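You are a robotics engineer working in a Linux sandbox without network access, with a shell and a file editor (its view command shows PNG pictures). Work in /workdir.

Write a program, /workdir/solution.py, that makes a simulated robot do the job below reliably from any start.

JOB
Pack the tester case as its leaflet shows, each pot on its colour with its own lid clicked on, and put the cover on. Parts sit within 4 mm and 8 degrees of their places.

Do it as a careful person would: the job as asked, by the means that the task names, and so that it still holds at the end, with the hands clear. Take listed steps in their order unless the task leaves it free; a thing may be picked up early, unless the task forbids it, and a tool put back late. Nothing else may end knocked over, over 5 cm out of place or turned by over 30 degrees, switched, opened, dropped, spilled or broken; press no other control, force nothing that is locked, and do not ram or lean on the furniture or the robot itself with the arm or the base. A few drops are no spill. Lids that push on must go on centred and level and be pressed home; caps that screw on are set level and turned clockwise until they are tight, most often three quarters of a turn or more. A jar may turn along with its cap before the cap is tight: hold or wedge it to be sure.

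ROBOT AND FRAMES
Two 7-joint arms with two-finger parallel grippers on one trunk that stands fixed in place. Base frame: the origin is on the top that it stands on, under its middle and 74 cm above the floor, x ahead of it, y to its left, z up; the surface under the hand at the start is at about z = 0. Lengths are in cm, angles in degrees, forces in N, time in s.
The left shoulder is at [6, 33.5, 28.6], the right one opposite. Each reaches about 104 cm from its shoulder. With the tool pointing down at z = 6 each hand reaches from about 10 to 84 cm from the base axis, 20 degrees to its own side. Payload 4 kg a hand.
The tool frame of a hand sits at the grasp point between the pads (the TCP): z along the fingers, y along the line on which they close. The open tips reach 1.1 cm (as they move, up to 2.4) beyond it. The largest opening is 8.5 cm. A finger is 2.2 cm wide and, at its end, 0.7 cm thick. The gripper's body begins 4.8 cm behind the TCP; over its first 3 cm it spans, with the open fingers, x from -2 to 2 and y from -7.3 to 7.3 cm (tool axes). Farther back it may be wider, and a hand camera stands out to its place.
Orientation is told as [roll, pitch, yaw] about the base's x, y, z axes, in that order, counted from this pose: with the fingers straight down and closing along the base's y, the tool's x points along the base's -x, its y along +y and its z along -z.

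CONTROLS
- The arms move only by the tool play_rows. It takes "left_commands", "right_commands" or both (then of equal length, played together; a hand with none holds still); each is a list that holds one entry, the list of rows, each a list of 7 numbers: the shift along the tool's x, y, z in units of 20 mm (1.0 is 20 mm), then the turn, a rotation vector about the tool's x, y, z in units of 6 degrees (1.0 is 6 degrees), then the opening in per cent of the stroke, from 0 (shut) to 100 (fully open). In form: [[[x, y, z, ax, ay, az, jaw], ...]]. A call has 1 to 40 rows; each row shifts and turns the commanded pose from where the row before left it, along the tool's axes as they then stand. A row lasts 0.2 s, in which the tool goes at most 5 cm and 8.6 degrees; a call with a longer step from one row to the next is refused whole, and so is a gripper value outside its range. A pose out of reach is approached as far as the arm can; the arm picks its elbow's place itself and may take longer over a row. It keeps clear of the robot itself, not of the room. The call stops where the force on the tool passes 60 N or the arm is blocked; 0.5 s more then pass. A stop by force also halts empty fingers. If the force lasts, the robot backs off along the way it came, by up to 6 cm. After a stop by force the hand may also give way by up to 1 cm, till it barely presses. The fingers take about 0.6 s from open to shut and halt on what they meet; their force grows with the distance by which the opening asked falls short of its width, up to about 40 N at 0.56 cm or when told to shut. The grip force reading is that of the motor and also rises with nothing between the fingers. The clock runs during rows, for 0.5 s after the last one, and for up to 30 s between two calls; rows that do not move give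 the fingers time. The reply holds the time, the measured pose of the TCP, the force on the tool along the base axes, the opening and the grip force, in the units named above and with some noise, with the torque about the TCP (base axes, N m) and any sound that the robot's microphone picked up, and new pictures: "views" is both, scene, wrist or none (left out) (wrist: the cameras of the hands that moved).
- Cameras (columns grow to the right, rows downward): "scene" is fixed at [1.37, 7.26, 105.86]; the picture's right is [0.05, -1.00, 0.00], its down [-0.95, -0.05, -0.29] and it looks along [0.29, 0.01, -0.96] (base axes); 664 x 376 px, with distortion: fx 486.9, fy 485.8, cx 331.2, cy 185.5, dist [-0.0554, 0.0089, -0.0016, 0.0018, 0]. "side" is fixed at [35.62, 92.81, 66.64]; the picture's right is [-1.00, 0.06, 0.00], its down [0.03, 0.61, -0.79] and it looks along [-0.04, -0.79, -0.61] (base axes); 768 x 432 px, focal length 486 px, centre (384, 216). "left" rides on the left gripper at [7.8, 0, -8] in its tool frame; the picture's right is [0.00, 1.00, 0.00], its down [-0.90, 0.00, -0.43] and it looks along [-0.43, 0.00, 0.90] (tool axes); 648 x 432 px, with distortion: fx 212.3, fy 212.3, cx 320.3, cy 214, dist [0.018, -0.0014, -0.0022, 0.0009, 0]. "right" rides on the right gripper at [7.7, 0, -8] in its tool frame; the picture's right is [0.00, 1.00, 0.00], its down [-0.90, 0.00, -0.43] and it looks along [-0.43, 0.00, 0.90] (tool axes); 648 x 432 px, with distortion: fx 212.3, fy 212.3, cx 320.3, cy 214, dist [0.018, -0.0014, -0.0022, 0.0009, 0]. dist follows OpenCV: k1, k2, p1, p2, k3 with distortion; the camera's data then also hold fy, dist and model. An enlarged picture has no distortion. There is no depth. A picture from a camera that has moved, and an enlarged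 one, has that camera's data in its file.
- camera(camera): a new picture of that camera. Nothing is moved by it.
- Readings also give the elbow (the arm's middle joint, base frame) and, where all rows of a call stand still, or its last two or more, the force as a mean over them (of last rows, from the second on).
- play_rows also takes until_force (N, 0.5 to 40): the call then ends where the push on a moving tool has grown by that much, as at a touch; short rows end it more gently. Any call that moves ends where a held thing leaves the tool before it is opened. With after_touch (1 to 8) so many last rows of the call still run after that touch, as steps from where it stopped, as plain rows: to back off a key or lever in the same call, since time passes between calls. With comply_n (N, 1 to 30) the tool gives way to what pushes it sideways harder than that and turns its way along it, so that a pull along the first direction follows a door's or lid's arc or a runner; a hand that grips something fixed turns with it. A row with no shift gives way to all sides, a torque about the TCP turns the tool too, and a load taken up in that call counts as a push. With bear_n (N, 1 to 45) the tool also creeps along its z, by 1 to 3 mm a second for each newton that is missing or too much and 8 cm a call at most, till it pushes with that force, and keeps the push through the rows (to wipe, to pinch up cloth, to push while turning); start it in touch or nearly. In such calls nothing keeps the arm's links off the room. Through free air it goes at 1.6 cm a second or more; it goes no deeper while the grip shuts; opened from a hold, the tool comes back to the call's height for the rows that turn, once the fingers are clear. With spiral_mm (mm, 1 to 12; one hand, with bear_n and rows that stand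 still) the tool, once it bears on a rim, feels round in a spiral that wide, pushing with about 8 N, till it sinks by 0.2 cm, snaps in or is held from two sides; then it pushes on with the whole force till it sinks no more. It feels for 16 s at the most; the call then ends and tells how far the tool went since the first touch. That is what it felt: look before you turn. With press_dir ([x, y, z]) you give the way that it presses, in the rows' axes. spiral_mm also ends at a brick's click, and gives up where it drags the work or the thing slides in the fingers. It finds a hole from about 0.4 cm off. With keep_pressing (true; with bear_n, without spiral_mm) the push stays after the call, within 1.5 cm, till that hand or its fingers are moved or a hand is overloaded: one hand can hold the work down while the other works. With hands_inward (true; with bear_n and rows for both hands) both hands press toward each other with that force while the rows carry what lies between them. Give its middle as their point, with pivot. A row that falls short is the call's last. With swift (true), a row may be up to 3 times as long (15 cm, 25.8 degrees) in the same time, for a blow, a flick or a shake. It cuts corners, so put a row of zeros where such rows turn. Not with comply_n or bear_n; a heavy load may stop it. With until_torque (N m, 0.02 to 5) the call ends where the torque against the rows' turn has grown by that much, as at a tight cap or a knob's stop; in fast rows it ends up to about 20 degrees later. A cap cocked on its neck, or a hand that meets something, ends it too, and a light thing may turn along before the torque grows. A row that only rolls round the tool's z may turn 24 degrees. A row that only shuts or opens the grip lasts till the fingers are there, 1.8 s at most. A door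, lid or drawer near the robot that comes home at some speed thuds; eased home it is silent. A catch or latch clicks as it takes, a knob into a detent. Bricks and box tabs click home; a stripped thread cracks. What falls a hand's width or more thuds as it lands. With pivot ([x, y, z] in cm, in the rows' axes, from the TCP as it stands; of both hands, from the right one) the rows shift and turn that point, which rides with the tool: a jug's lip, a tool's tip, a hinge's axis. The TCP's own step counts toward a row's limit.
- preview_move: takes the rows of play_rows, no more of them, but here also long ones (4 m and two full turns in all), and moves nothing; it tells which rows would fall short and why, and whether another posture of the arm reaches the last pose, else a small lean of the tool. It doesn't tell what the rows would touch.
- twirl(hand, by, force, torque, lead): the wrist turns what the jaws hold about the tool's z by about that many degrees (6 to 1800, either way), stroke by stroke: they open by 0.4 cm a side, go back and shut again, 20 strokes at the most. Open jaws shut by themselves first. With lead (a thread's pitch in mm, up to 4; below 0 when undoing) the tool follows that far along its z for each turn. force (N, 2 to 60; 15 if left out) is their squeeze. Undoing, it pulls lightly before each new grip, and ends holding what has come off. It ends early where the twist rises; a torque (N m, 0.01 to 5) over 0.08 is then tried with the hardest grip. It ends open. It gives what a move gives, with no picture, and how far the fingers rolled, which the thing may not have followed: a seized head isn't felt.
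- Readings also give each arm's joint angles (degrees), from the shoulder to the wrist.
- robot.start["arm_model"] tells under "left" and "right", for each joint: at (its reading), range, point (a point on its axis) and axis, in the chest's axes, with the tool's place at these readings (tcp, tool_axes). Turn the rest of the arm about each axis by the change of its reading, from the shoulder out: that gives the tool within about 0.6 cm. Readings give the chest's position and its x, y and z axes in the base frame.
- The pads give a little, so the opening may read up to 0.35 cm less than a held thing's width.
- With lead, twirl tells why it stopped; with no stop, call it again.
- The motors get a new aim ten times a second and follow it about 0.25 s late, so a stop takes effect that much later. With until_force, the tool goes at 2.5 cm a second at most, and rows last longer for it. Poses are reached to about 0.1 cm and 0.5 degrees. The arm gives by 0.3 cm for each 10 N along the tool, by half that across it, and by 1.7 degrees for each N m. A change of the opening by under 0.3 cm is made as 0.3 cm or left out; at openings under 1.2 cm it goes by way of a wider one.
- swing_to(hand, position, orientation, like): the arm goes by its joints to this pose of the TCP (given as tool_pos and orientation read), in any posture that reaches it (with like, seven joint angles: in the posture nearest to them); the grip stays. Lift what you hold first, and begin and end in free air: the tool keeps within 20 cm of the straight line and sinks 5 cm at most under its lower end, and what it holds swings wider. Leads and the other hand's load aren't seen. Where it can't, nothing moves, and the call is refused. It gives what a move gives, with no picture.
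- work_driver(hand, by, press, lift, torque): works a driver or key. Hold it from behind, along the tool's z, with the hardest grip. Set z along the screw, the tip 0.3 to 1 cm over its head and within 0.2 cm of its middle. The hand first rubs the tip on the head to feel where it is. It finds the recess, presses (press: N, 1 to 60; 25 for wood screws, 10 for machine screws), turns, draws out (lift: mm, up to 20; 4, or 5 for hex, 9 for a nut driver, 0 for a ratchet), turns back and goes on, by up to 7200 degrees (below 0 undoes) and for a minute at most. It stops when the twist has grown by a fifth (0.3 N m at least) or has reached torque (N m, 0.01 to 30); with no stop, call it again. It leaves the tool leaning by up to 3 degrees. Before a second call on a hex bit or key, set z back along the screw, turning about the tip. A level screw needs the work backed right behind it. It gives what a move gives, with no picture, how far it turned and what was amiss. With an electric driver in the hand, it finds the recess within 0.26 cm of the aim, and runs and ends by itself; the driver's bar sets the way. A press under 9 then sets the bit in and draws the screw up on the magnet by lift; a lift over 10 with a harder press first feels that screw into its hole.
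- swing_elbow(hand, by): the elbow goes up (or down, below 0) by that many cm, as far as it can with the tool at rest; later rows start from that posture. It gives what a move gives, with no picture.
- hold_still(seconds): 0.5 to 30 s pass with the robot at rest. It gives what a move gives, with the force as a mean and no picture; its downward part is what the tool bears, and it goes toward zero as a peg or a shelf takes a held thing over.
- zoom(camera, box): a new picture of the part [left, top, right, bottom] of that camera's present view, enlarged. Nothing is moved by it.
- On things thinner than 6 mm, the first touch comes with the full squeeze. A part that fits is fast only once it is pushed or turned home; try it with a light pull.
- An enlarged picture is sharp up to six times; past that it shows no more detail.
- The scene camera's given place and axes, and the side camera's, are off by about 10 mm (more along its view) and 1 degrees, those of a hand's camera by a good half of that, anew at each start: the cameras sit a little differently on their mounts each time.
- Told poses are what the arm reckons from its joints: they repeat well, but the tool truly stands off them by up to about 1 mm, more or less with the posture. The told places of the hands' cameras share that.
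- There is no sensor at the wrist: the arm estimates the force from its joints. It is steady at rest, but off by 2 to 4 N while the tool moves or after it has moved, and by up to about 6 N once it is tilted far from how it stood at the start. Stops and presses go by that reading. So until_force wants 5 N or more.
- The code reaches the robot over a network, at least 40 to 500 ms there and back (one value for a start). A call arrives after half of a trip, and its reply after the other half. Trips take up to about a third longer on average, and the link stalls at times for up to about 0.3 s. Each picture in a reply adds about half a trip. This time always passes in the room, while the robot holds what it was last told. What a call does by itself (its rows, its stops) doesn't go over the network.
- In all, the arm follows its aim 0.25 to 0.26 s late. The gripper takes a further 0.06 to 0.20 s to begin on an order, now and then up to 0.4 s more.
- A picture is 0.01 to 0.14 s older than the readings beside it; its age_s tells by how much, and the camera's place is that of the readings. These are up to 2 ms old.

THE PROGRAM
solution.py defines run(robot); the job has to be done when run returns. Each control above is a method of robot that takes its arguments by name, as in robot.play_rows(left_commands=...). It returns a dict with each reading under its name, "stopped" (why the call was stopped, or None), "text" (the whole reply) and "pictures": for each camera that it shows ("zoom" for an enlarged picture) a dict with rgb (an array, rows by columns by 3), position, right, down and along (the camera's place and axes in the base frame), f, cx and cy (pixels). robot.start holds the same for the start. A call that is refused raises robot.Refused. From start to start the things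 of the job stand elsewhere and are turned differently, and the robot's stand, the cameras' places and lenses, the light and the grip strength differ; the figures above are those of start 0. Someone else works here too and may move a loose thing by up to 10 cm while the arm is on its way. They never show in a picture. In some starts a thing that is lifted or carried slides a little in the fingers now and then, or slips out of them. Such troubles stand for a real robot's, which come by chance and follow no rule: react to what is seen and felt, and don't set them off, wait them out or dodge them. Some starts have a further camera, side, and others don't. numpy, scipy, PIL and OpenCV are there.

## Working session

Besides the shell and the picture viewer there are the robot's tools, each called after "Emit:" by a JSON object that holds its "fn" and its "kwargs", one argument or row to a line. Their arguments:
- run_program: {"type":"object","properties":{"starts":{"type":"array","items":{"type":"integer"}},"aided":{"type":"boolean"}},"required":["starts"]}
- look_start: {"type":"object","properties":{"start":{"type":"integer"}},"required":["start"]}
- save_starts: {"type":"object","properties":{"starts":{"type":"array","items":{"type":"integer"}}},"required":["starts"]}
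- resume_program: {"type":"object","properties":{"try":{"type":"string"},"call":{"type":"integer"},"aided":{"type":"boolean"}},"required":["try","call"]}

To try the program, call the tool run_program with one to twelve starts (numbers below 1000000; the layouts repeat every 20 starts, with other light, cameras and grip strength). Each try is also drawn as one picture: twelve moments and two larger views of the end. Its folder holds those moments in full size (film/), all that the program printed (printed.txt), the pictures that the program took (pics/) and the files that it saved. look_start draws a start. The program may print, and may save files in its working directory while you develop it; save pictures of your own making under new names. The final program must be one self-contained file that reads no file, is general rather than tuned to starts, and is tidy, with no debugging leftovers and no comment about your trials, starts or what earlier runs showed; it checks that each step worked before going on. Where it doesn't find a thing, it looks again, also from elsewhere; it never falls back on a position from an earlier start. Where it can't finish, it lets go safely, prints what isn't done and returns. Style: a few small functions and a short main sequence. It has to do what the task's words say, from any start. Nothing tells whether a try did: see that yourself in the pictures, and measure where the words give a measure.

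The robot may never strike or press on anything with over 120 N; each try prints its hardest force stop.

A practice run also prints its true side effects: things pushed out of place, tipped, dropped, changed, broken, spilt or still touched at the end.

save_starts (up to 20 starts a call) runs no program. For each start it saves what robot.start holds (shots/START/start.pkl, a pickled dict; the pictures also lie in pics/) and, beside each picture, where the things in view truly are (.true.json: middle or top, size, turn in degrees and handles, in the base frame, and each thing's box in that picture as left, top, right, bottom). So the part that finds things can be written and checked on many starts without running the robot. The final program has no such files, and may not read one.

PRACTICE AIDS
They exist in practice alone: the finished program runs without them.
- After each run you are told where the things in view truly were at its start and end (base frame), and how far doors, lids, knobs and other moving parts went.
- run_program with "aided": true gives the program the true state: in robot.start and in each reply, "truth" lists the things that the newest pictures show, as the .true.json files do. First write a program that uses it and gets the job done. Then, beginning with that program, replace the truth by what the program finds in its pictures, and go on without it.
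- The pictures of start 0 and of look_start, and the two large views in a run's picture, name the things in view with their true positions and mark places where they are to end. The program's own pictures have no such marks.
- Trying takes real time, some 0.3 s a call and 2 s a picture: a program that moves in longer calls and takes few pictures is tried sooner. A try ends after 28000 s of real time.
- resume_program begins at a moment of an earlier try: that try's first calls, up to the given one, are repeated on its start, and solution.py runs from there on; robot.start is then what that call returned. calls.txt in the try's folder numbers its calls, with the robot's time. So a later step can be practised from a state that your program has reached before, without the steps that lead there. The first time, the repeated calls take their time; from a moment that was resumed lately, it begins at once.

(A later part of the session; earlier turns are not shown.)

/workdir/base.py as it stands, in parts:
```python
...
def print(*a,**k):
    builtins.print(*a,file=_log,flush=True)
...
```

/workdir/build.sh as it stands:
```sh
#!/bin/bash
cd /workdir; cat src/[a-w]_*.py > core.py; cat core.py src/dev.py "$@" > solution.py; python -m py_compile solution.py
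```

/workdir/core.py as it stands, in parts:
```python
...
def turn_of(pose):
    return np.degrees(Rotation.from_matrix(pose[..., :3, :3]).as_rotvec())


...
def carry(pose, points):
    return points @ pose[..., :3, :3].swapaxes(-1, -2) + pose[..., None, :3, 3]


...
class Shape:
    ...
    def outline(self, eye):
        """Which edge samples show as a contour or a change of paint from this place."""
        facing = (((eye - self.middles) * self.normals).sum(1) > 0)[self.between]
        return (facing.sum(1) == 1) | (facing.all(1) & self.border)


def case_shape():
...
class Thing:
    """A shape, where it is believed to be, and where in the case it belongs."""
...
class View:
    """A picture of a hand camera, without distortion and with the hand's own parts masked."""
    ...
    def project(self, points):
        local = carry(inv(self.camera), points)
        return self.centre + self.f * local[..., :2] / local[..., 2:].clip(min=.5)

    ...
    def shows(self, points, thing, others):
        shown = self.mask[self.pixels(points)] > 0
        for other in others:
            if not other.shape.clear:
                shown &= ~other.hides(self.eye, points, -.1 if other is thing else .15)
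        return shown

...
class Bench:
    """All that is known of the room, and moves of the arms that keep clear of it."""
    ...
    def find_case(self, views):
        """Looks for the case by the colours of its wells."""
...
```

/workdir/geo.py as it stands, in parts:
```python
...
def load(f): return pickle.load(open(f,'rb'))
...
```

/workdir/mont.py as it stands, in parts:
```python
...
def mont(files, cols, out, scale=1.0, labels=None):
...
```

```bash
cd /workdir && cat src/c_vision.py src/d_arm.py
```

```text
# ---------------------------------------------------------------- vision

def evidence(hsv, ranges):
    """From -1 to 1: how well these colours lie within the ranges of a paint."""
    away = abs(hsv - np.mean(ranges, -1))
    away[..., 0] = 180 - abs(180 - away[..., 0])
    return np.clip(((np.ptp(ranges, axis=-1) / 2 - away) / (3, .05, .05)).min(-1), -1, 1)


def camera_pose(picture):
    return from_axes([picture[axis] for axis in ('right', 'down', 'along')], picture['position'])


class View:
    """A picture of a hand camera, without distortion and with the hand's own parts masked."""

    def __init__(self, picture, arm):
        self.f, self.centre, rgb = picture['f'], np.array([picture['cx'], picture['cy']]), picture['rgb']
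        if 'dist' in picture:
            lens = np.array([[self.f, 0, picture['cx']], [0, self.f, picture['cy']], [0, 0, 1]])
            rgb = cv2.undistort(rgb, lens, np.array(picture['dist'], float))
        self.rgb = cv2.GaussianBlur(np.float32(rgb * arm.gains / 255), (0, 0), .8)
        self.hsv = cv2.cvtColor(self.rgb, cv2.COLOR_RGB2HSV)
        self.told = camera_pose(picture)
        self.camera = self.told @ arm.mount
        self.eye = self.camera[:3, 3]
        self.mask = np.pad(np.ones(np.subtract(rgb.shape[:2], 10), np.uint8), 5)
        for solid in finger_solids(arm.gap, .12) + PALM[:1]:
            outline = np.int32(self.project(carry(arm.pose, solid)))
            cv2.fillConvexPoly(self.mask, cv2.convexHull(outline), 0)

    def project(self, points):
        local = carry(inv(self.camera), points)
        return self.centre + self.f * local[..., :2] / local[..., 2:].clip(min=.5)

    def cast(self, pixels, height):
        """The points at this height that these pixels show."""
        rays = np.column_stack([(pixels - self.centre) / self.f, np.ones(len(pixels))]) @ self.camera[:3, :3].T
        return self.eye + rays * (height - self.eye[2]) / rays[:, 2:].clip(max=-.01)

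    def pixels(self, points):
        column, row = np.moveaxis(self.project(points).round().astype(int), -1, 0)
        return row.clip(0, self.mask.shape[0] - 1), column.clip(0, self.mask.shape[1] - 1)

    def blobs(self, paint, height):
        """Where patches of a paint lie, if they are at this height."""
        found = np.uint8(evidence(self.hsv, PAINTS[paint]) > 0) & self.mask
        _, _, sizes, middles = cv2.connectedComponentsWithStats(cv2.morphologyEx(found, cv2.MORPH_OPEN, np.ones((3, 3))))
        points = self.cast(middles[1:], height)
        return points[sizes[1:, -1] * (norm(points - self.eye, axis=1) / self.f) ** 2 > 1]

    def votes(self, shape, poses):
        """For each pose and sample dot: how much it shows, and how well its paint agrees."""
        dots = carry(poses, shape.dots)
        sight = self.eye - dots
        facing = (sight * (shape.dot_normals @ poses[..., :3, :3].swapaxes(-1, -2))).sum(-1) / norm(sight, axis=-1)
        at = self.pixels(dots)
        return facing.clip(min=0) * self.mask[at], evidence(self.hsv[at], shape.dot_ranges)

    def shows(self, points, thing, others):
        shown = self.mask[self.pixels(points)] > 0
        for other in others:
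            if not other.shape.clear:
                shown &= ~other.hides(self.eye, points, -.1 if other is thing else .15)
        return shown

    def match(self, thing, others, reach):
        """Points on the thing's visible edges, their normals in the picture, and the edges found there."""
        used = thing.shape.outline(carry(inv(thing.pose), self.eye[None]))
        used[used] = self.shows(carry(thing.pose, thing.shape.edges[used]), thing, others)
        local = thing.shape.edges[used]
        points = carry(thing.pose, local)
        pixels = self.project(points)
        along = self.project(carry(thing.pose, local + .01 * thing.shape.tangents[used])) - pixels
        normals = along[:, ::-1] * (1, -1) / (norm(along, axis=1, keepdims=True) + 1e-9)
        scale = self.f / norm(points - self.eye, axis=1, keepdims=True)
        span = np.maximum(reach * scale, 2) * normals
        steps = np.linspace(-1, 1, 33)
        trail = pixels[:, None] + steps[:, None] * span[:, None]
        slope = norm(self.colours(trail + .7 * normals[:, None]) - self.colours(trail - .7 * normals[:, None]), axis=-1)
        peak = (slope[:, 1:-1] >= slope[:, :-2]) & (slope[:, 1:-1] >= slope[:, 2:]) & (slope[:, 1:-1] > .012)
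        best = (peak * slope[:, 1:-1] * np.exp(-steps[1:-1] ** 2)).argmax(1)
        before, top, after = np.take_along_axis(slope, best[:, None] + np.arange(3), 1).T
        shift = steps[best + 1] + ((after - before) / (2 * top - before - after + 1e-9)).clip(-1, 1) / 32
        shift[~peak.any(1)] = 50
        return local, normals / (np.maximum(reach / 4 * scale, .4)), pixels + shift[:, None] * span

    def colours(self, pixels):
        if not pixels.size:
            return np.zeros(pixels.shape[:-1] + (3,))
        return cv2.remap(self.rgb, np.float32(pixels), None, cv2.INTER_CUBIC)


def score(shape, poses, views):
    return sum(np.multiply(*view.votes(shape, poses)).sum(-1) for view in views)


def search(shape, poses, views, freedom, settle=lambda poses: poses):
    """The pose near one of these whose paints agree best with the views."""
    for spread in (1, .7, .45, .3, .2, .1):
        seeds = poses[np.arange(max(120, 12 * len(poses))) % len(poses)]
        changes = RANDOM.normal(0, spread, (len(seeds), len(freedom))) @ freedom
        poses = settle(np.concatenate([poses, nudge(seeds, changes)]))
        poses = poses[np.argsort(-score(shape, poses, views))[:int(3 + 12 * spread)]]
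    return poses[0]


def agreement(thing, views, others):
    """How much of the thing the views show, and how well that agrees with its paints (-1 to 1)."""
    shown = agreed = 0
    for view in views:
        weights, votes = view.votes(thing.shape, thing.pose)
        weights *= view.shows(carry(thing.pose, thing.shape.dots), thing, others)
        shown, agreed = shown + weights.sum(), agreed + weights @ votes
    return shown, agreed / (shown + 1e-9)


def fit(thing, views, others, freedom, reach=.3):
    """Moves the thing onto the edges in the views. Returns the share of its edges that are met."""
    start, amounts = thing.pose, np.zeros(len(freedom))
    probes = np.vstack([amounts, .01 * np.eye(len(freedom))])
    for span in (reach, reach * .6, max(reach * .3, .1), .1):
        matches = [view.match(thing, others, span) for view in views]
        for _ in range(4):
            poses = nudge(start, (amounts + probes) @ freedom)
            misses = np.hstack([((view.project(carry(poses, local)) - found) * normals).sum(-1)
                                for view, (local, normals, found) in zip(views, matches)])
            slopes, weights = (misses[1:] - misses[0]) / .01, .2 / (1 + misses[0] ** 2 / 4) ** 2
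            amounts -= np.linalg.solve(slopes * weights @ slopes.T + np.eye(len(freedom)),
                                       slopes * weights @ misses[0] + amounts)
        thing.pose = nudge(start, amounts @ freedom)
    return np.sum(abs(misses[0]) < 2) / (misses.shape[1] + 5)


# ---------------------------------------------------------------- arms

FULL_GAP = 8.5
PALM = [cylinder(3.8, (-6.5, -13)), box((-5.8, 0), (-1.8, 1.8), (-7.2, -11.3)),
        box((6.4, 10.8), (-2.2, 2.2), (-7.5, -12)), box((0, 7.5), (-4.7, 4.7), (-13.5, -17))]
LINK_RADII = np.array([8.5, 6, 5.5, 6.5, 8.5, 6, 5, 5.5, 6.5, 5.5, 5.5, 8, 8])


def tip_reach(gap):
    """How far the finger tips stand beyond the TCP."""
    return np.sqrt(5.67 ** 2 - (gap / 2 - .54) ** 2) - 3.18


def finger_solids(gap, grown=0.):
    half, tip = gap / 2 - grown, tip_reach(gap) + grown
    pad = [(half, tip), (half + .75 + 2 * grown, tip), (half + 1.4, tip - 1.3), (half + 1.4, tip - 3.8), (half, tip - 3.8)]
    links = [(half + .2, tip - 3.8), (half + 1.4, tip - 3), (half + 3.1, tip - 4.8), (7, -6.5), (7, -9), (.7, -8)]
    return [np.array([(x, side * y, z) for y, z in section for x in (-wide - grown, wide + grown)])
            for side in (1, -1) for section, wide in ((pad, 1.1), (links, 1.8))]


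def spread_points(solids):
    """Points at the corners of the solids and between them."""
    points = [a + share * (b - a) for solid in solids for a, b in itertools.combinations(solid, 2)
              for share in (0, .25, .5, .75, 1)]
    grid = np.array([point / (.35 if point[2] > -1.5 else 1.5) for point in points]).round()
    return np.array(points)[np.unique(grid, axis=0, return_index=True)[1]]


class Arm:
    """One arm: its readings, its kinematics and its moves."""

    def __init__(self, robot, side):
        model, chest = robot.start['arm_model'][side], from_axes(robot.start['chest axes'], robot.start['chest position'])
        self.robot, self.side, self.mount, self.gains = robot, side, np.eye(4), np.ones(3)
        self.rest, self.limits = np.array(model['at']), np.array(model['range'])
        self.tool = chest @ from_axes(model['tool_axes'], model['tcp'])
        self.places, self.axes = carry(chest, np.array(model['point'])), model['axis'] @ chest[:3, :3].T
        self.twists = [np.vstack([np.column_stack([np.cross(np.eye(3), axis), np.cross(place, axis)]), np.zeros(4)])
                       for place, axis in zip(self.places, self.axes)]
        self.read(robot.start)
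        self.opening, picture = FULL_GAP, robot.start['pictures'][side]
        self.camera_in_hand, self.parked = inv(self.pose) @ camera_pose(picture), self.angles
        view = View(picture, self)
        self.gains = WOOD_RGB / 255 / np.median(view.rgb[evidence(view.hsv, PAINTS['wood']) * view.mask > 0], 0)

    def read(self, reply):
        self.reply, self.gap = reply, reply[self.side + '_finger_gap']
        self.angles = np.array(reply[self.side + '_joint angles'])
        turn = Rotation.from_euler('xyz', reply[self.side + '_orientation'], degrees=True).as_rotvec(degrees=True)
        self.pose = frame(reply[self.side + '_tool_pos'], turn) @ DOWN

    def chain(self, angles):
        """Tool poses, joint places and joint axes for rows of joint angles."""
        link, places, axes = np.tile(np.eye(4), (len(angles), 1, 1)), [], []
        for place, axis, twist, angle in zip(self.places, self.axes, self.twists, np.radians(angles - self.rest).T):
            places.append(link[:, :3, :3] @ place + link[:, :3, 3])
            axes.append(link[:, :3, :3] @ axis)
            link = link @ (np.eye(4) + np.sin(angle)[:, None, None] * twist + (1 - np.cos(angle))[:, None, None] * twist @ twist)
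        return link @ self.tool, np.stack(places, 1), np.stack(axes, 1)

    def solve(self, poses, angles, steps, free=np.ones(7)):
        """Joint angles for the poses by least-norm steps, and whether they get there."""
        for _ in range(steps):
            tools, places, axes = self.chain(angles)
            error = np.hstack([(poses - tools)[:, :3, 3] / 100, np.radians(turn_of(poses @ inv(tools)))])
            slopes = np.dstack([np.cross(axes, tools[:, None, :3, 3] - places) / 100, axes]) * free[:, None]
            step = np.degrees(slopes @ np.linalg.solve(slopes.swapaxes(1, 2) @ slopes + 1e-5 * np.eye(6), error[..., None]))[..., 0]
            angles = angles + step / np.maximum(1, abs(step).max(1, keepdims=True) / 35)
        return angles, norm(error, axis=1) < .005

    def upright(self, poses, swivel=0):
        """Joint angles for the poses with the elbow on top, and whether they get there."""
        x, y, _ = (carry(poses, np.array([[0, 0, -31.]]))[:, 0] - self.places[1]).T
        angles = np.tile([0, 20., swivel, 100, 0, 60, 0], (len(poses), 1))
        angles[:, 0] = np.degrees(np.arctan2(y, x)) * self.axes[0, 2] + swivel
        angles, reached = self.solve(poses, angles, 12, np.arange(7) != 2)
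        return (angles + 180) % 360 - 180, reached

    def spheres(self, angles):
        """The middles of a row of spheres that enclose the arm."""
        tools, places, _ = self.chain(angles)
        ends = [places[:, 1], places[:, 3], places[:, 5], tools[:, :3, 3]]
        shares = [(k, share) for k in range(2) for share in (0, .25, .5, .75)] + [(2, s) for s in (0, .2, .4, .6, .8)]
        return np.stack([ends[k] + share * (ends[k + 1] - ends[k]) for k, share in shares], 1)

    def play(self, poses, opening=None, rest=0, **options):
        """Takes the TCP through these poses, with the jaws at this opening."""
        self.opening = self.opening if opening is None else min(opening, FULL_GAP)
        corners = [self.pose, *poses, *[poses[-1]] * rest]
        path = np.concatenate([[self.pose], *map(line, corners, corners[1:])])
        steps = inv(path[:-1]) @ path[1:]
        rows = np.column_stack([steps[:, :3, 3] / 2, turn_of(steps) / 6, np.full(len(steps), 100 * self.opening / FULL_GAP)])
        for first in range(0, len(rows), 40):
            self.read(self.robot.play_rows(**{self.side + '_commands': [rows[first:first + 40].tolist()]}, **options))
            if self.reply['stopped']:
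                break

    def swing(self, angles):
        """Changes the posture and leaves the TCP where it is."""
        orientation = Rotation.from_matrix((self.pose @ DOWN)[:3, :3]).as_euler('xyz', degrees=True)
        self.read(self.robot.swing_to(hand=self.side, position=self.pose[:3, 3].tolist(),
                                      orientation=orientation.tolist(), like=angles.tolist()))

    def view(self, points=None):
        """A new picture: the whole of it, or enlarged to show these points."""
        if points is None:
            return View(self.robot.camera(camera=self.side)['pictures'][self.side], self)
        whole = self.robot.start['pictures'][self.side]
        local = carry(inv(self.pose @ self.camera_in_hand @ self.mount), points)
        pixels = (whole['cx'], whole['cy']) + whole['f'] * local[:, :2] / local[:, 2:].clip(min=.5)
        size = np.array(whole['rgb'].shape[1::-1])
        half = size / 2 * np.clip((np.ptp(pixels, axis=0) / size).max(), 1 / 5, 1)
        middle = np.clip((pixels.min(0) + pixels.max(0)) / 2, half, size - half)
        edges = np.r_[middle - half, middle + half].astype(int).tolist()
        return View(self.robot.zoom(camera=self.side, box=edges)['pictures']['zoom'], self)
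```

```bash
cd /workdir && cat src/e_bench.py src/dev.py src/x_collect.py && cat truth.py
```

```text
# ---------------------------------------------------------------- the bench and moves over it

FLAT = np.diag([1, 1, 0, 0, 0, 1.])[[0, 1, 5]]
JOINT_MARGINS = np.array([10, 6, 95, 3, 10, 6, 12])
HAND_POINTS = spread_points(finger_solids(FULL_GAP) + finger_solids(3) + PALM)
OPEN_SPACE = np.array([32, 0, 0])
PARKING = {'left': (32, 60, 32), 'right': (34, -29, 38)}


def fixture(*solids):
    return Shape([block((1, 1), (0, 1), .1, '', '')], solids)


class Bench:
    """All that is known of the room, and moves of the arms that keep clear of it."""

    def __init__(self, robot):
        self.arms, self.busy = [Arm(robot, 'left'), Arm(robot, 'right')], None
        self.board, self.case = Thing('board', board_shape(), frame([36, 10, 0])), Thing('case', case_shape())
        leaflets = np.vstack([box((16.3, 40), (-44, 44), (0,)), box((31.5, 40), (-44, 44), (27,))])
        walls = box((-99, 99), (-99, -59.7), (0, 150)), box((36, 99), (-99, 99), (0, 150))
        self.room = Thing('room', fixture(leaflets, *walls), self.board.pose)
        pole = np.vstack([cylinder(2.2, (9,), (-2.4, 0)), cylinder(2.2, (80,), (-17, 0))])
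        self.stand = Thing('stand', fixture(cylinder(5, (0, 7)), box((-13, 7.5), (-3, 3), (6.5, 11)), pole), np.eye(4))
        self.fixed = [Thing('table', fixture(box((-99, 99), (-99, 99), (-9, 0))), np.eye(4)), self.room, self.stand]
        self.fixed += [Thing('base', fixture(cylinder(4.8, (0, 22)), cylinder(7, (22, 34))), frame(arm.places[0] * (1, 1, 0)))
                       for arm in self.arms]
        self.parts = []

    def things(self):
        return [thing for thing in [self.case] + self.parts if thing.pose is not None]

    def clearance(self, tools, points, skip=()):
        """For each obstacle and tool pose, the least distance from these points of the hand."""
        world, gaps = carry(tools, points), []
        for thing in self.fixed + [self.board] + self.things():
            if thing not in skip:
                corners, distance = thing.corners(), np.full(world.shape[:2], 4.)
                near = ((world > corners.min(0) - 4) & (world < corners.max(0) + 4)).all(-1)
                distance[near] = thing.distance(world[near]).clip(max=4)
                gaps.append(distance.min(1) - (thing in self.fixed[1:]))
        return np.array(gaps)

    def slack(self, arm, angles):
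        """How well each posture keeps from the joints' limits, the room and the other arm; it is usable above 0."""
        other = self.arms[arm is self.arms[0]]
        spheres, limits = arm.spheres(angles), np.minimum(angles - arm.limits[:, 0], arm.limits[:, 1] - angles)
        apart = norm(spheres[:, :, None] - other.spheres(other.parked[None]), axis=-1) - LINK_RADII - LINK_RADII[:, None]
        room = np.minimum(self.room.distance(spheres), self.stand.distance(spheres)) - LINK_RADII
        return np.column_stack([(limits - JOINT_MARGINS) / 4, (angles[:, 5] - 8) / 4, room[:, 1:11] - 1,
                                apart.min(2) - 3]).min(1)

    def postures(self, arm, tools):
        """The best joint angles for each tool pose, and their slack."""
        options = [arm.upright(tools, swivel) for swivel in (20, 50, -10)]
        slacks = np.array([np.where(reached, self.slack(arm, angles), -9) for angles, reached in options])
        best, index = slacks.clip(max=4).argmax(0), np.arange(len(tools))
        return np.array([angles for angles, _ in options])[best, index], slacks[best, index]

    def route(self, arm, start, goal, points=HAND_POINTS, skip=(), floor=10.5):
        """A free path up, across and down, or None."""
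        for extra, bend in itertools.product((0, 3.5, 8, 16), (0, .3, .7)):
            ends = np.array([raised(pose, max(0, floor + extra - carry(pose, points)[:, 2].min())) for pose in (start, goal)])
            angles, _ = arm.upright(ends)
            if start is arm.pose:
                angles[0, 6] += 360 * round((arm.angles[6] - angles[0, 6]) / 360)
            count = int(max(norm((ends[1] - ends[0])[:3, 3]) / 4.2, abs(angles[1] - angles[0]).max() / 7.5)) + 1
            across = arm.chain(np.linspace(*angles, 2 * count + 1))[0]
            straight, bulge = np.linspace(*ends[:, :3, 3], len(across)), np.sin(np.linspace(0, np.pi, len(across)))
            across[:, :3, 3] = straight + bend * np.outer(bulge, (1, 1, 0)) * (OPEN_SPACE - straight)
            across[[0, -1]] = ends
            if self.clearance(across[1:], points, skip).min() > 1 and self.postures(arm, across[len(across) // 4:])[1].min() > 0:
                return [*line(start, ends[0]), ends[0], *across[2::2], *line(ends[1], goal)]

    def safe_steps(self, arm, path):
        """How many poses of the path the arm can take before its elbow drifts too far."""
        angles = [arm.angles[None]]
        for pose in path:
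            angles.append(arm.solve(pose[None], angles[-1], 3)[0])
        slack = self.slack(arm, np.vstack(angles))
        return np.argmin(np.r_[slack[1:] >= min(0, slack[0] - .05), False])

    def travel(self, arm, goal, then=(), opening=None, **load):
        """Moves the TCP to the goal, in a posture from which the poses in then can follow."""
        path, swung = self.route(arm, arm.pose, goal, **load), False
        if path is None:
            raise Trouble('there is no free way')
        while (safe := self.safe_steps(arm, [*path, *then])) < len(path) + len(then):
            safe = min(safe, np.flatnonzero([pose[2, 3] >= max(arm.pose[2, 3], goal[2, 3]) - 9 for pose in path]).max(initial=-1) + 1, len(path) - 1)
            if safe:
                self.move(arm, path[:safe])
            elif swung:
                raise Trouble('the arm has no posture for the way')
            arm.swing(self.postures(arm, arm.pose[None])[0][0])
            path, swung = path[safe:], True
        self.move(arm, path, opening)

    def move(self, arm, path, opening=None):
        arm.play(path, opening, rest=1)
        if arm.reply['stopped'] or norm((arm.pose - path[-1])[:3, 3]) > 1:
            raise Trouble(f'the {arm.side} hand did not get through: {arm.reply["stopped"]}')

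    def best_pose(self, arm, tools, costs=0):
        """The easiest of these poses in free air."""
        slack = np.minimum(self.postures(arm, tools)[1], self.clearance(tools, HAND_POINTS).min(0) * 2 - 3)
        if slack.max() < 0:
            raise Trouble(f'the {arm.side} hand cannot get there')
        return tools[np.argmin(np.where(slack < 0, 99, costs + 2 * np.exp(-slack / 2)))]

    def park(self, arm):
        yaws = np.arange(90, 271, 45)
        self.travel(arm, self.best_pose(arm, frame(PARKING[arm.side]) @ about('z', yaws) @ DOWN, abs(yaws - 180) / 200))
        arm.parked, self.busy = arm.angles, None

    def use(self, arm):
        """Gets the other arm out of the way."""
        if self.busy not in (arm, None):
            self.park(self.busy)
        self.busy = arm

    def aim(self, arm, target, distance, yaw=180):
        """Brings the hand camera over the target."""
        self.use(arm)
        turns = np.array(list(itertools.product((0, -20, 20), (0, -20, 20), range(-150, 181, 30))))
        sight = carry(arm.camera_in_hand, distance * np.array([[0, -.24, .97]]))[0]
        tools = frame(target) @ about('z', yaw + turns[:, 2]) @ DOWN @ frame(turn=turns * (1, 1, 0)) @ frame(-sight)
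        self.travel(arm, self.best_pose(arm, tools, abs(turns) @ (.04, .04, .02)), opening=FULL_GAP)

    def find_case(self, views):
        """Looks for the case by the colours of its wells."""
        case, spots = self.case, np.vstack([view.blobs('blue', FLOOR) for view in views]) * (1, 1, 0)
        seeds = about('z', np.arange(0, 360, 15)) @ frame(np.negative(WELLS[4] + (0,)))
        if len(spots):
            poses = products(frame(spots), seeds)
            poses = poses[np.argsort(-score(case.shape, poses, views))[:12]]
            case.pose = search(case.shape, poses, views, FLAT * [[.8], [.8], [6]])
            if fit(case, views, [case], np.diag([1, 1, 1, 1, 1, 2]), 1) > .4 and agreement(case, views, [])[1] > .5:
                return True
        case.pose = None
        return False

    def find_board(self, views):
        board, freedom = self.board, FLAT * [[3], [3], [1]]
        board.pose = search(board.shape, board.pose[None], views, freedom)
        fit(board, views, self.things(), freedom, 1.5)
        self.room.pose = board.pose

    def calibrate(self, arm):
        """Finds how the hand camera sits on its mount, from views of the case from three sides."""
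        case, views, seen = self.case, [], []
        middle, (x, y, _) = case.pose[:3, 3] + (0, 0, FOAM_TOP), case.pose[:3, 3] - arm.places[0]
        for side in np.array([100, 0, -100]) * (1 if arm.angles[6] * arm.axes[0, 2] < 0 else -1):
            self.aim(arm, middle, 30, 180 + np.degrees(np.arctan2(y, x)) - side)
            view = arm.view(carry(frame(middle), box((-14, 14), (-14, 14), (0,))))
            if self.find_case([view]):
                views.append(view)
                seen.append(view.project(case.corners()[:16]))
                last = case.pose
        if len(views) < 2:
            raise Trouble('the case cannot be made out')

        def misses(x):
            for view in views:
                view.camera = view.told @ frame(x[:3], x[3:6])
            case.pose = frame([*x[6:8], 0], [0, 0, x[8]])
            return np.r_[np.ravel([view.project(case.corners()[:16]) for view in views]) - np.ravel(seen), x[:6] / 4]

        x = least_squares(misses, np.r_[np.zeros(6), last[:2, 3], turn_of(last)[2]], loss='soft_l1').x
        arm.mount = frame(x[:3], x[3:6])
        return misses(x)


# ================================================================ development only
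import pickle, time, traceback
np.set_printoptions(precision=2, suppress=True, linewidth=220)
_log = open('log.txt', 'w')
def log(*a): print(*a, file=_log, flush=True)
def P6(p): return None if p is None else np.r_[p[:3, 3], turn_of(p)]
class Spy:
    def __init__(s, robot):
        s.robot, s.start, s.Refused, s.n, s.truth, s.t = robot, robot.start, robot.Refused, 0, {}, 0
    def __getattr__(s, name):
        def call(**k):
            r = getattr(s.robot, name)(**k); s.n += 1; s.t = r.get('time_s', s.t)
            s.last = r
            h = k.get('hand') or k.get('camera') or ('left' if 'left_commands' in k else 'right')
            rows = k.get(h + '_commands', [[]])[0]
            if name in ('play_rows', 'swing_to'):
                log(f'  [{s.n}] {s.t:.1f} {name[:5]} {h[0]} n={len(rows)}', {a: b for a, b in k.items() if a in ('until_force', 'bear_n')} or '',
                    r[h + '_tool_pos'], r[h + '_orientation'], 'q', np.round(r[h + '_joint angles']).astype(int).tolist(), 'F', r[h + '_wrist_force'], 'gap', r[h + '_finger_gap'],
                    r['stopped'] or '', r.get('heard') or '', np.round(k['like']) if 'like' in k else '')
            elif name == 'preview_move': log(f'  [{s.n}] preview', r['text'][:200])
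            return r
        return call
_init = View.__init__
_count = itertools.count()
TAG = ['start']
SPY = [None]
def _view(self, picture, arm):
    _init(self, picture, arm)
    self.number = next(_count)
    rec = dict(picture, rgb=cv2.imencode('.jpg', picture['rgb'], [1, 97, cv2.IMWRITE_JPEG_SAMPLING_FACTOR, cv2.IMWRITE_JPEG_SAMPLING_FACTOR_444])[1], side=arm.side, pose=arm.pose, gap=arm.gap, mount=arm.mount, gains=arm.gains, tag=TAG[0],
               truth=getattr(SPY[0], 'last', {}).get('truth') if 'last' in SPY[0].__dict__ else None, call=SPY[0].n)
    pickle.dump(rec, open(f'view{self.number:03d}.pkl', 'wb'))
    log(f'  view {self.number} {TAG[0]} f={self.f:.0f}')
View.__init__ = _view


def run(robot):
    robot = SPY[0] = Spy(robot)
    B = Bench(robot); L, R = B.arms
    try:
        TAG[0] = 'first'
        B.aim(L, (30, 12, 0), 44)
        v = L.view()
        log('case', B.find_case([v]), P6(B.case.pose))
        B.board.pose = B.room.pose = frame(B.case.pose[:3, 3] * (1, 1, 0) + (6.5, 0, 0))
        B.park(R); B.busy = L
        views = []; T = list(robot.start['truth']) + list(robot.last['truth'])
        for arm, stations in ((L, [(-2, 0), (-2, 27), (-27, 2)]), (R, [(-2, -27), (-28, None)])):
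            TAG[0] = 'cal'
            m = B.calibrate(arm); log('cal', arm.side, P6(arm.mount), P6(B.case.pose), abs(m).mean(), abs(m).max())
            print('cal', arm.side, P6(arm.mount), P6(B.case.pose)[[0, 1, 5]], abs(m).mean().round(2), abs(m).max().round(2))
            for dx, dy in stations:
                TAG[0] = 'survey'
                t = B.board.pose[:3, 3] + (dx, dy or 0, 0)
                if dy is None: t[1] = -17
                B.aim(arm, t, 35); views.append(arm.view()); T += robot.last['truth']
        B.find_board(views); print('board', P6(B.board.pose)[[0, 1, 5]], robot.t)
        pickle.dump(dict(case=B.case.pose, board=B.board.pose), open('scene.pkl', 'wb'))
        U = []
        for t in T:
            if not any(u['name'] == t['name'] and norm(np.subtract(u['centre'], t['centre'])) < 1 for u in U): U.append(t)
        rng = np.random.default_rng(int(abs(U[0]['centre'][0] * 100)))
        pick = [t for t in U if t['tilt'] > 5 or t['centre'][0] < 9]
        for kind in ('tester', 'lid', 'lid', 'roller', 'brush', 'swatch', 'cover'):
            c = [t for t in U if kind in t['name'] and t not in pick]
            if c: pick.append(c[rng.integers(len(c))])
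        for t in sorted(pick, key=lambda t: t['centre'][1]):
            c = np.array(t['centre']); arm = R if c[1] < 0 else L
            TAG[0] = ('close', t['name'], t['centre'])
            try:
                B.aim(arm, c, 24 if 'cover' in t['name'] else 21, 180 + np.degrees(np.arctan2(*(c - arm.places[0])[1::-1])) + rng.uniform(-80, 80))
            except Trouble as e:
                print(t['name'], c, e); continue
            r = max(t['size']) / 2 + 2
            arm.view(carry(frame(c), box((-r, r), (-r, r), (0,))))
    except Exception:
        log(traceback.format_exc()); print(traceback.format_exc()[-300:])
import json,glob
def truth(i):
    out=[]
    for f in sorted(glob.glob(f'shots/{i}/pics/*.true.json')):
        for t in json.load(open(f))['things']:
            if not any(o['name']==t['name'] and o['centre']==t['centre'] for o in out): out.append(t)
    return out
```

```bash
cd /workdir && ls && ls runs/009_start1 && cat mont.py && python - <<'E'
import pickle,glob
for d in ['runs/008_start0']+sorted(glob.glob('runs/009_start*')):
    print(d)
    for f in sorted(glob.glob(d+'/view*.pkl')):
        r=pickle.load(open(f,'rb')); print('  ',f[-7:-4],r['side'][0],r['tag'],round(r['f']),end=';')
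    print()
r=pickle.load(open('runs/009_start1/view005.pkl','rb')); print(r.keys()); print(r['truth'][0])
E
```

```text
__pycache__
base.py
build.sh
col.py
core.py
fitcase.py
geo.py
kin.py
mont.py
pics
prof.py
runs
shots
solution.py
src
start0
tmp
truth.py
calls.txt
film
film.png
log.txt
pics
printed.txt
scene.pkl
solution.py
view000.pkl
view001.pkl
view002.pkl
view003.pkl
view004.pkl
view005.pkl
view006.pkl
view007.pkl
view008.pkl
view009.pkl
view010.pkl
view011.pkl
view012.pkl
view013.pkl
view014.pkl
view015.pkl
view016.pkl
view017.pkl
view018.pkl
view019.pkl
view020.pkl
view021.pkl
import sys, cv2, numpy as np
def mont(files, cols, out, scale=1.0, labels=None):
    ims=[cv2.imread(f) if isinstance(f,str) else f for f in files]
    ims=[cv2.resize(i,None,fx=scale,fy=scale,interpolation=cv2.INTER_CUBIC if scale>1 else cv2.INTER_AREA) for i in ims]
    h=max(i.shape[0] for i in ims); w=max(i.shape[1] for i in ims)
    rows=(len(ims)+cols-1)//cols
    M=np.zeros((rows*h,cols*w,3),np.uint8)
    for k,i in enumerate(ims):
        i=i.copy()
        if labels: cv2.putText(i,str(labels[k]),(5,20),0,0.6,(0,255,255),2)
        M[k//cols*h:k//cols*h+i.shape[0],k%cols*w:k%cols*w+i.shape[1]]=i
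    cv2.imwrite(out,M)
if __name__=='__main__':
    mont(sys.argv[4:],int(sys.argv[2]),sys.argv[1],float(sys.argv[3]),[f.split('/')[-1] for f in sys.argv[4:]])
runs/008_start0
   000 l start 212;   001 r start 212;   002 l first 212;   003 l cal 322;   004 l cal 302;   005 l cal 294;   006 l survey 212;   007 l survey 212;   008 l survey 212;   009 r cal 297;   010 r cal 308;   011 r cal 334;   012 r survey 212;   013 r survey 212;
runs/009_start1
   000 l start 212;   001 r start 212;   002 l first 212;   003 l cal 320;   004 l cal 302;   005 l cal 293;   006 l survey 212;   007 l survey 212;   008 l survey 212;   009 r cal 294;   010 r cal 308;   011 r cal 333;   012 r survey 212;   013 r survey 212;   014 r ('close', 'green lid', [43.2, -28.4, 1.2]) 836;   015 r ('close', 'red lid', [38.3, -22.0, 1.5]) 767;   016 r ('close', 'orange tester', [9.9, -7.7, 2.0]) 1007;   017 l ('close', 'yellow lid', [50.1, 0.8, 1.5]) 914;   018 l ('close', 'mini roller', [48.2, 6.3, 3.4]) 652;   019 l ('close', 'mini brush', [45.7, 26.8, 1.5]) 526;   020 l ('close', 'swatch book', [50.6, 42.4, 1.6]) 441;   021 l ('close', 'case cover', [27.9, 50.0, 5.0]) 263;
runs/009_start11
   000 l start 212;   001 r start 212;   002 l first 212;   003 l cal 298;   004 l cal 293;   005 l cal 300;   006 l survey 212;   007 l survey 212;   008 l survey 212;   009 r cal 341;   010 r cal 313;   011 r cal 298;   012 r survey 212;   013 r survey 212;   014 r ('close', 'red tester', [16.1, -30.5, 2.9]) 852;   015 r ('close', 'orange lid', [36.8, -24.4, 1.5]) 1007;   016 r ('close', 'red lid', [44.3, -17.2, 1.5]) 821;   017 r ('close', 'purple tester', [0.4, -11.1, 2.0]) 901;   018 l ('close', 'mini roller', [41.2, 3.7, 3.4]) 913;   019 l ('close', 'mini brush', [40.7, 21.8, 1.5]) 481;   020 l ('close', 'case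 cover', [26.7, 39.3, 5.0]) 280;   021 l ('close', 'swatch book', [44.1, 39.4, 1.6]) 430;
runs/009_start15
   000 l start 212;   001 r start 212;   002 l first 212;   003 l cal 292;   004 l cal 300;   005 l cal 316;   006 l survey 212;   007 l survey 212;   008 l survey 212;   009 r cal 295;   010 r cal 295;   011 r cal 304;   012 r survey 212;   013 r survey 212;   014 r ('close', 'orange lid', [47.8, -43.1, 1.5]) 926;   015 r ('close', 'yellow tester', [30.6, -38.1, 2.9]) 731;   016 r ('close', 'green lid', [42.7, -35.0, 1.5]) 763;   017 r ('close', 'mini roller', [49.1, -18.7, 3.4]) 734;   018 r ('close', 'orange tester', [6.0, -10.5, 2.0]) 708;   019 l ('close', 'mini brush', [45.7, 6.8, 1.5]) 612;   020 l ('close', 'swatch book', [48.2, 25.3, 1.6]) 378;   021 l ('close', 'case cover', [27.2, 33.1, 4.8]) 249;
runs/009_start18
   000 l start 212;   001 r start 212;   002 l first 212;   003 l cal 294;   004 l cal 303;   005 l cal 323;   006 l survey 212;   007 l survey 212;   008 l survey 212;   009 r cal 293;   010 r cal 302;   011 r cal 322;   012 r survey 212;   013 r survey 212;   014 r ('close', 'green lid', [38.1, -42.0, 1.5]) 863;   015 r ('close', 'red lid', [37.0, -31.4, 1.5]) 776;   016 r ('close', 'yellow tester', [27.4, -28.4, 2.9]) 1061;   017 r ('close', 'orange tester', [-2.7, -21.9, 2.0]) 802;   018 r ('close', 'green tester', [-1.1, -11.1, 2.0]) 852;   019 r ('close', 'purple tester', [8.3, -9.9, 2.0]) 742;   020 l ('close', 'mini roller', [45.1, 0.7, 3.4]) 945;   021 l ('close', 'mini brush', [41.3, 15.6, 1.5]) 485;   022 l ('close', 'case cover', [26.9, 35.9, 5.0]) 253;   023 l ('close', 'swatch book', [43.3, 38.0, 1.6]) 472;
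runs/009_start4
   000 l start 212;   001 r start 212;   002 l first 212;   003 l cal 316;   004 l cal 297;   005 l cal 295;   006 l survey 212;   007 l survey 212;   008 l survey 212;   009 r cal 293;   010 r cal 309;   011 r cal 333;   012 r survey 212;   013 r survey 212;   014 r ('close', 'orange lid', [49.6, -21.6, 1.5]) 1060;   015 r ('close', 'purple tester', [17.0, -13.9, 1.8]) 1061;   016 r ('close', 'red lid', [46.8, -13.0, 1.5]) 784;   017 r ('close', 'blue tester', [32.7, -3.7, 2.9]) 759;
runs/009_start5
   000 l start 212;   001 r start 212;   002 l first 212;
runs/009_start6
   000 l start 212;   001 r start 212;   002 l first 212;   003 l cal 320;   004 l cal 300;   005 l cal 295;   006 l survey 212;   007 l survey 212;   008 l survey 212;   009 r cal 294;   010 r cal 308;   011 r cal 337;   012 r survey 212;   013 r survey 212;   014 r ('close', 'red tester', [24.9, -31.3, 1.8]) 1022;   015 r ('close', 'red lid', [33.1, -25.9, 1.5]) 784;   016 r ('close', 'purple tester', [19.1, -18.7, 2.4]) 1060;   017 r ('close', 'yellow tester', [27.2, -18.5, 2.9]) 884;   018 r ('close', 'orange lid', [49.2, -9.6, 1.5]) 978;   019 r ('close', 'green tester', [19.1, -3.1, 2.5]) 1060;
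runs/009_start8
   000 l start 212;   001 r start 212;   002 l first 212;   003 l cal 303;   004 l cal 296;   005 l cal 296;   006 l survey 212;   007 l survey 212;   008 l survey 212;   009 r cal 295;   010 r cal 306;   011 r cal 325;   012 r survey 212;   013 r survey 212;   014 r ('close', 'orange lid', [33.8, -33.6, 1.1]) 846;   015 r ('close', 'red lid', [50.7, -30.7, 1.5]) 780;   016 r ('close', 'green lid', [42.5, -20.2, 1.5]) 1044;   017 r ('close', 'blue tester', [34.4, -9.2, 2.9]) 964;   018 l ('close', 'mini roller', [50.5, 15.6, 3.4]) 640;   019 l ('close', 'mini brush', [50.8, 25.7, 1.5]) 558;   020 l ('close', 'case cover', [31.7, 39.3, 5.0]) 308;   021 l ('close', 'swatch book', [45.1, 42.1, 1.6]) 359;
dict_keys(['position', 'right', 'down', 'along', 'f', 'cx', 'cy', 'age_s', 'rgb', 'side', 'pose', 'gap', 'mount', 'gains', 'tag', 'truth', 'call'])
{'name': 'red tester', 'centre': [25.3, -26.1, 2.9], 'size': [3.6, 3.6, 4.0], 'yaw': 49.0, 'tilt': 0, 'foot_top_z': [0.9, 4.9]}
```

```bash
cd /workdir && cat > off.py <<'E'
import pickle,glob,types,os
from core import *
np.set_printoptions(precision=2, suppress=True, linewidth=200)
def P6(p): return None if p is None else np.r_[p[:3, 3], turn_of(p)]
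def load(f, mount=None):
    r=pickle.load(open(f,'rb')); r['rgb']=cv2.imdecode(r['rgb'],1)
    arm=types.SimpleNamespace(gains=r['gains'],mount=r['mount'] if mount is None else mount[r['side']],gap=r['gap'],pose=r['pose'])
    v=View(r,arm); v.rec=r; v.file=f; v.tag=r['tag']; v.side=r['side']; return v
def views(d,tag=None,side=None,mount=None):
    out=[]
    for f in sorted(glob.glob(d+'/view*.pkl')):
        r=pickle.load(open(f,'rb')); t=r['tag'] if isinstance(r['tag'],str) else r['tag'][0]
        if (tag is None or t in tag.split()) and side in (None,r['side']): out.append(load(f,mount))
    return out
def img(v,s=1): 
    im=np.uint8(np.clip(v.rgb[...,::-1]*255,0,255))
    return cv2.resize(im,None,fx=s,fy=s,interpolation=cv2.INTER_CUBIC) if s!=1 else im.copy()
def draw(im,v,thing,others=(),s=1,col=(0,255,0)):
    used=thing.shape.outline(carry(inv(thing.pose),v.eye[None]))
    p=carry(thing.pose,thing.shape.edges[used]); p=p[v.shows(p,thing,list(others) or [thing])]
    for q in (v.project(p)+.5)*s-.5: cv2.circle(im,(int(q[0]*16),int(q[1]*16)),8,col,-1,cv2.LINE_AA,4)
    return im
DIRS=['runs/008_start0']+['runs/009_start%d'%i for i in (1,4,6,8,11,15,18)]
E
./build.sh src/x_collect.py; python - <<'E'
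from off import *
from mont import mont
ims=[]
for v in views('runs/009_start8','cal','left')[:2]:
    B=types.SimpleNamespace(case=Thing('case',case_shape()))
    print(Bench.find_case(B,[v]),P6(B.case.pose))
    ims.append(draw(img(v,2.4),v,B.case,s=2.4)[:,200:-200])
mont(ims,2,'tmp/a.png',.85)
E
```

```text
True [31.62 10.59  0.55 -0.29 -0.93 -0.29]
True [32.   10.23  0.78 -0.84 -0.78 -1.01]
```

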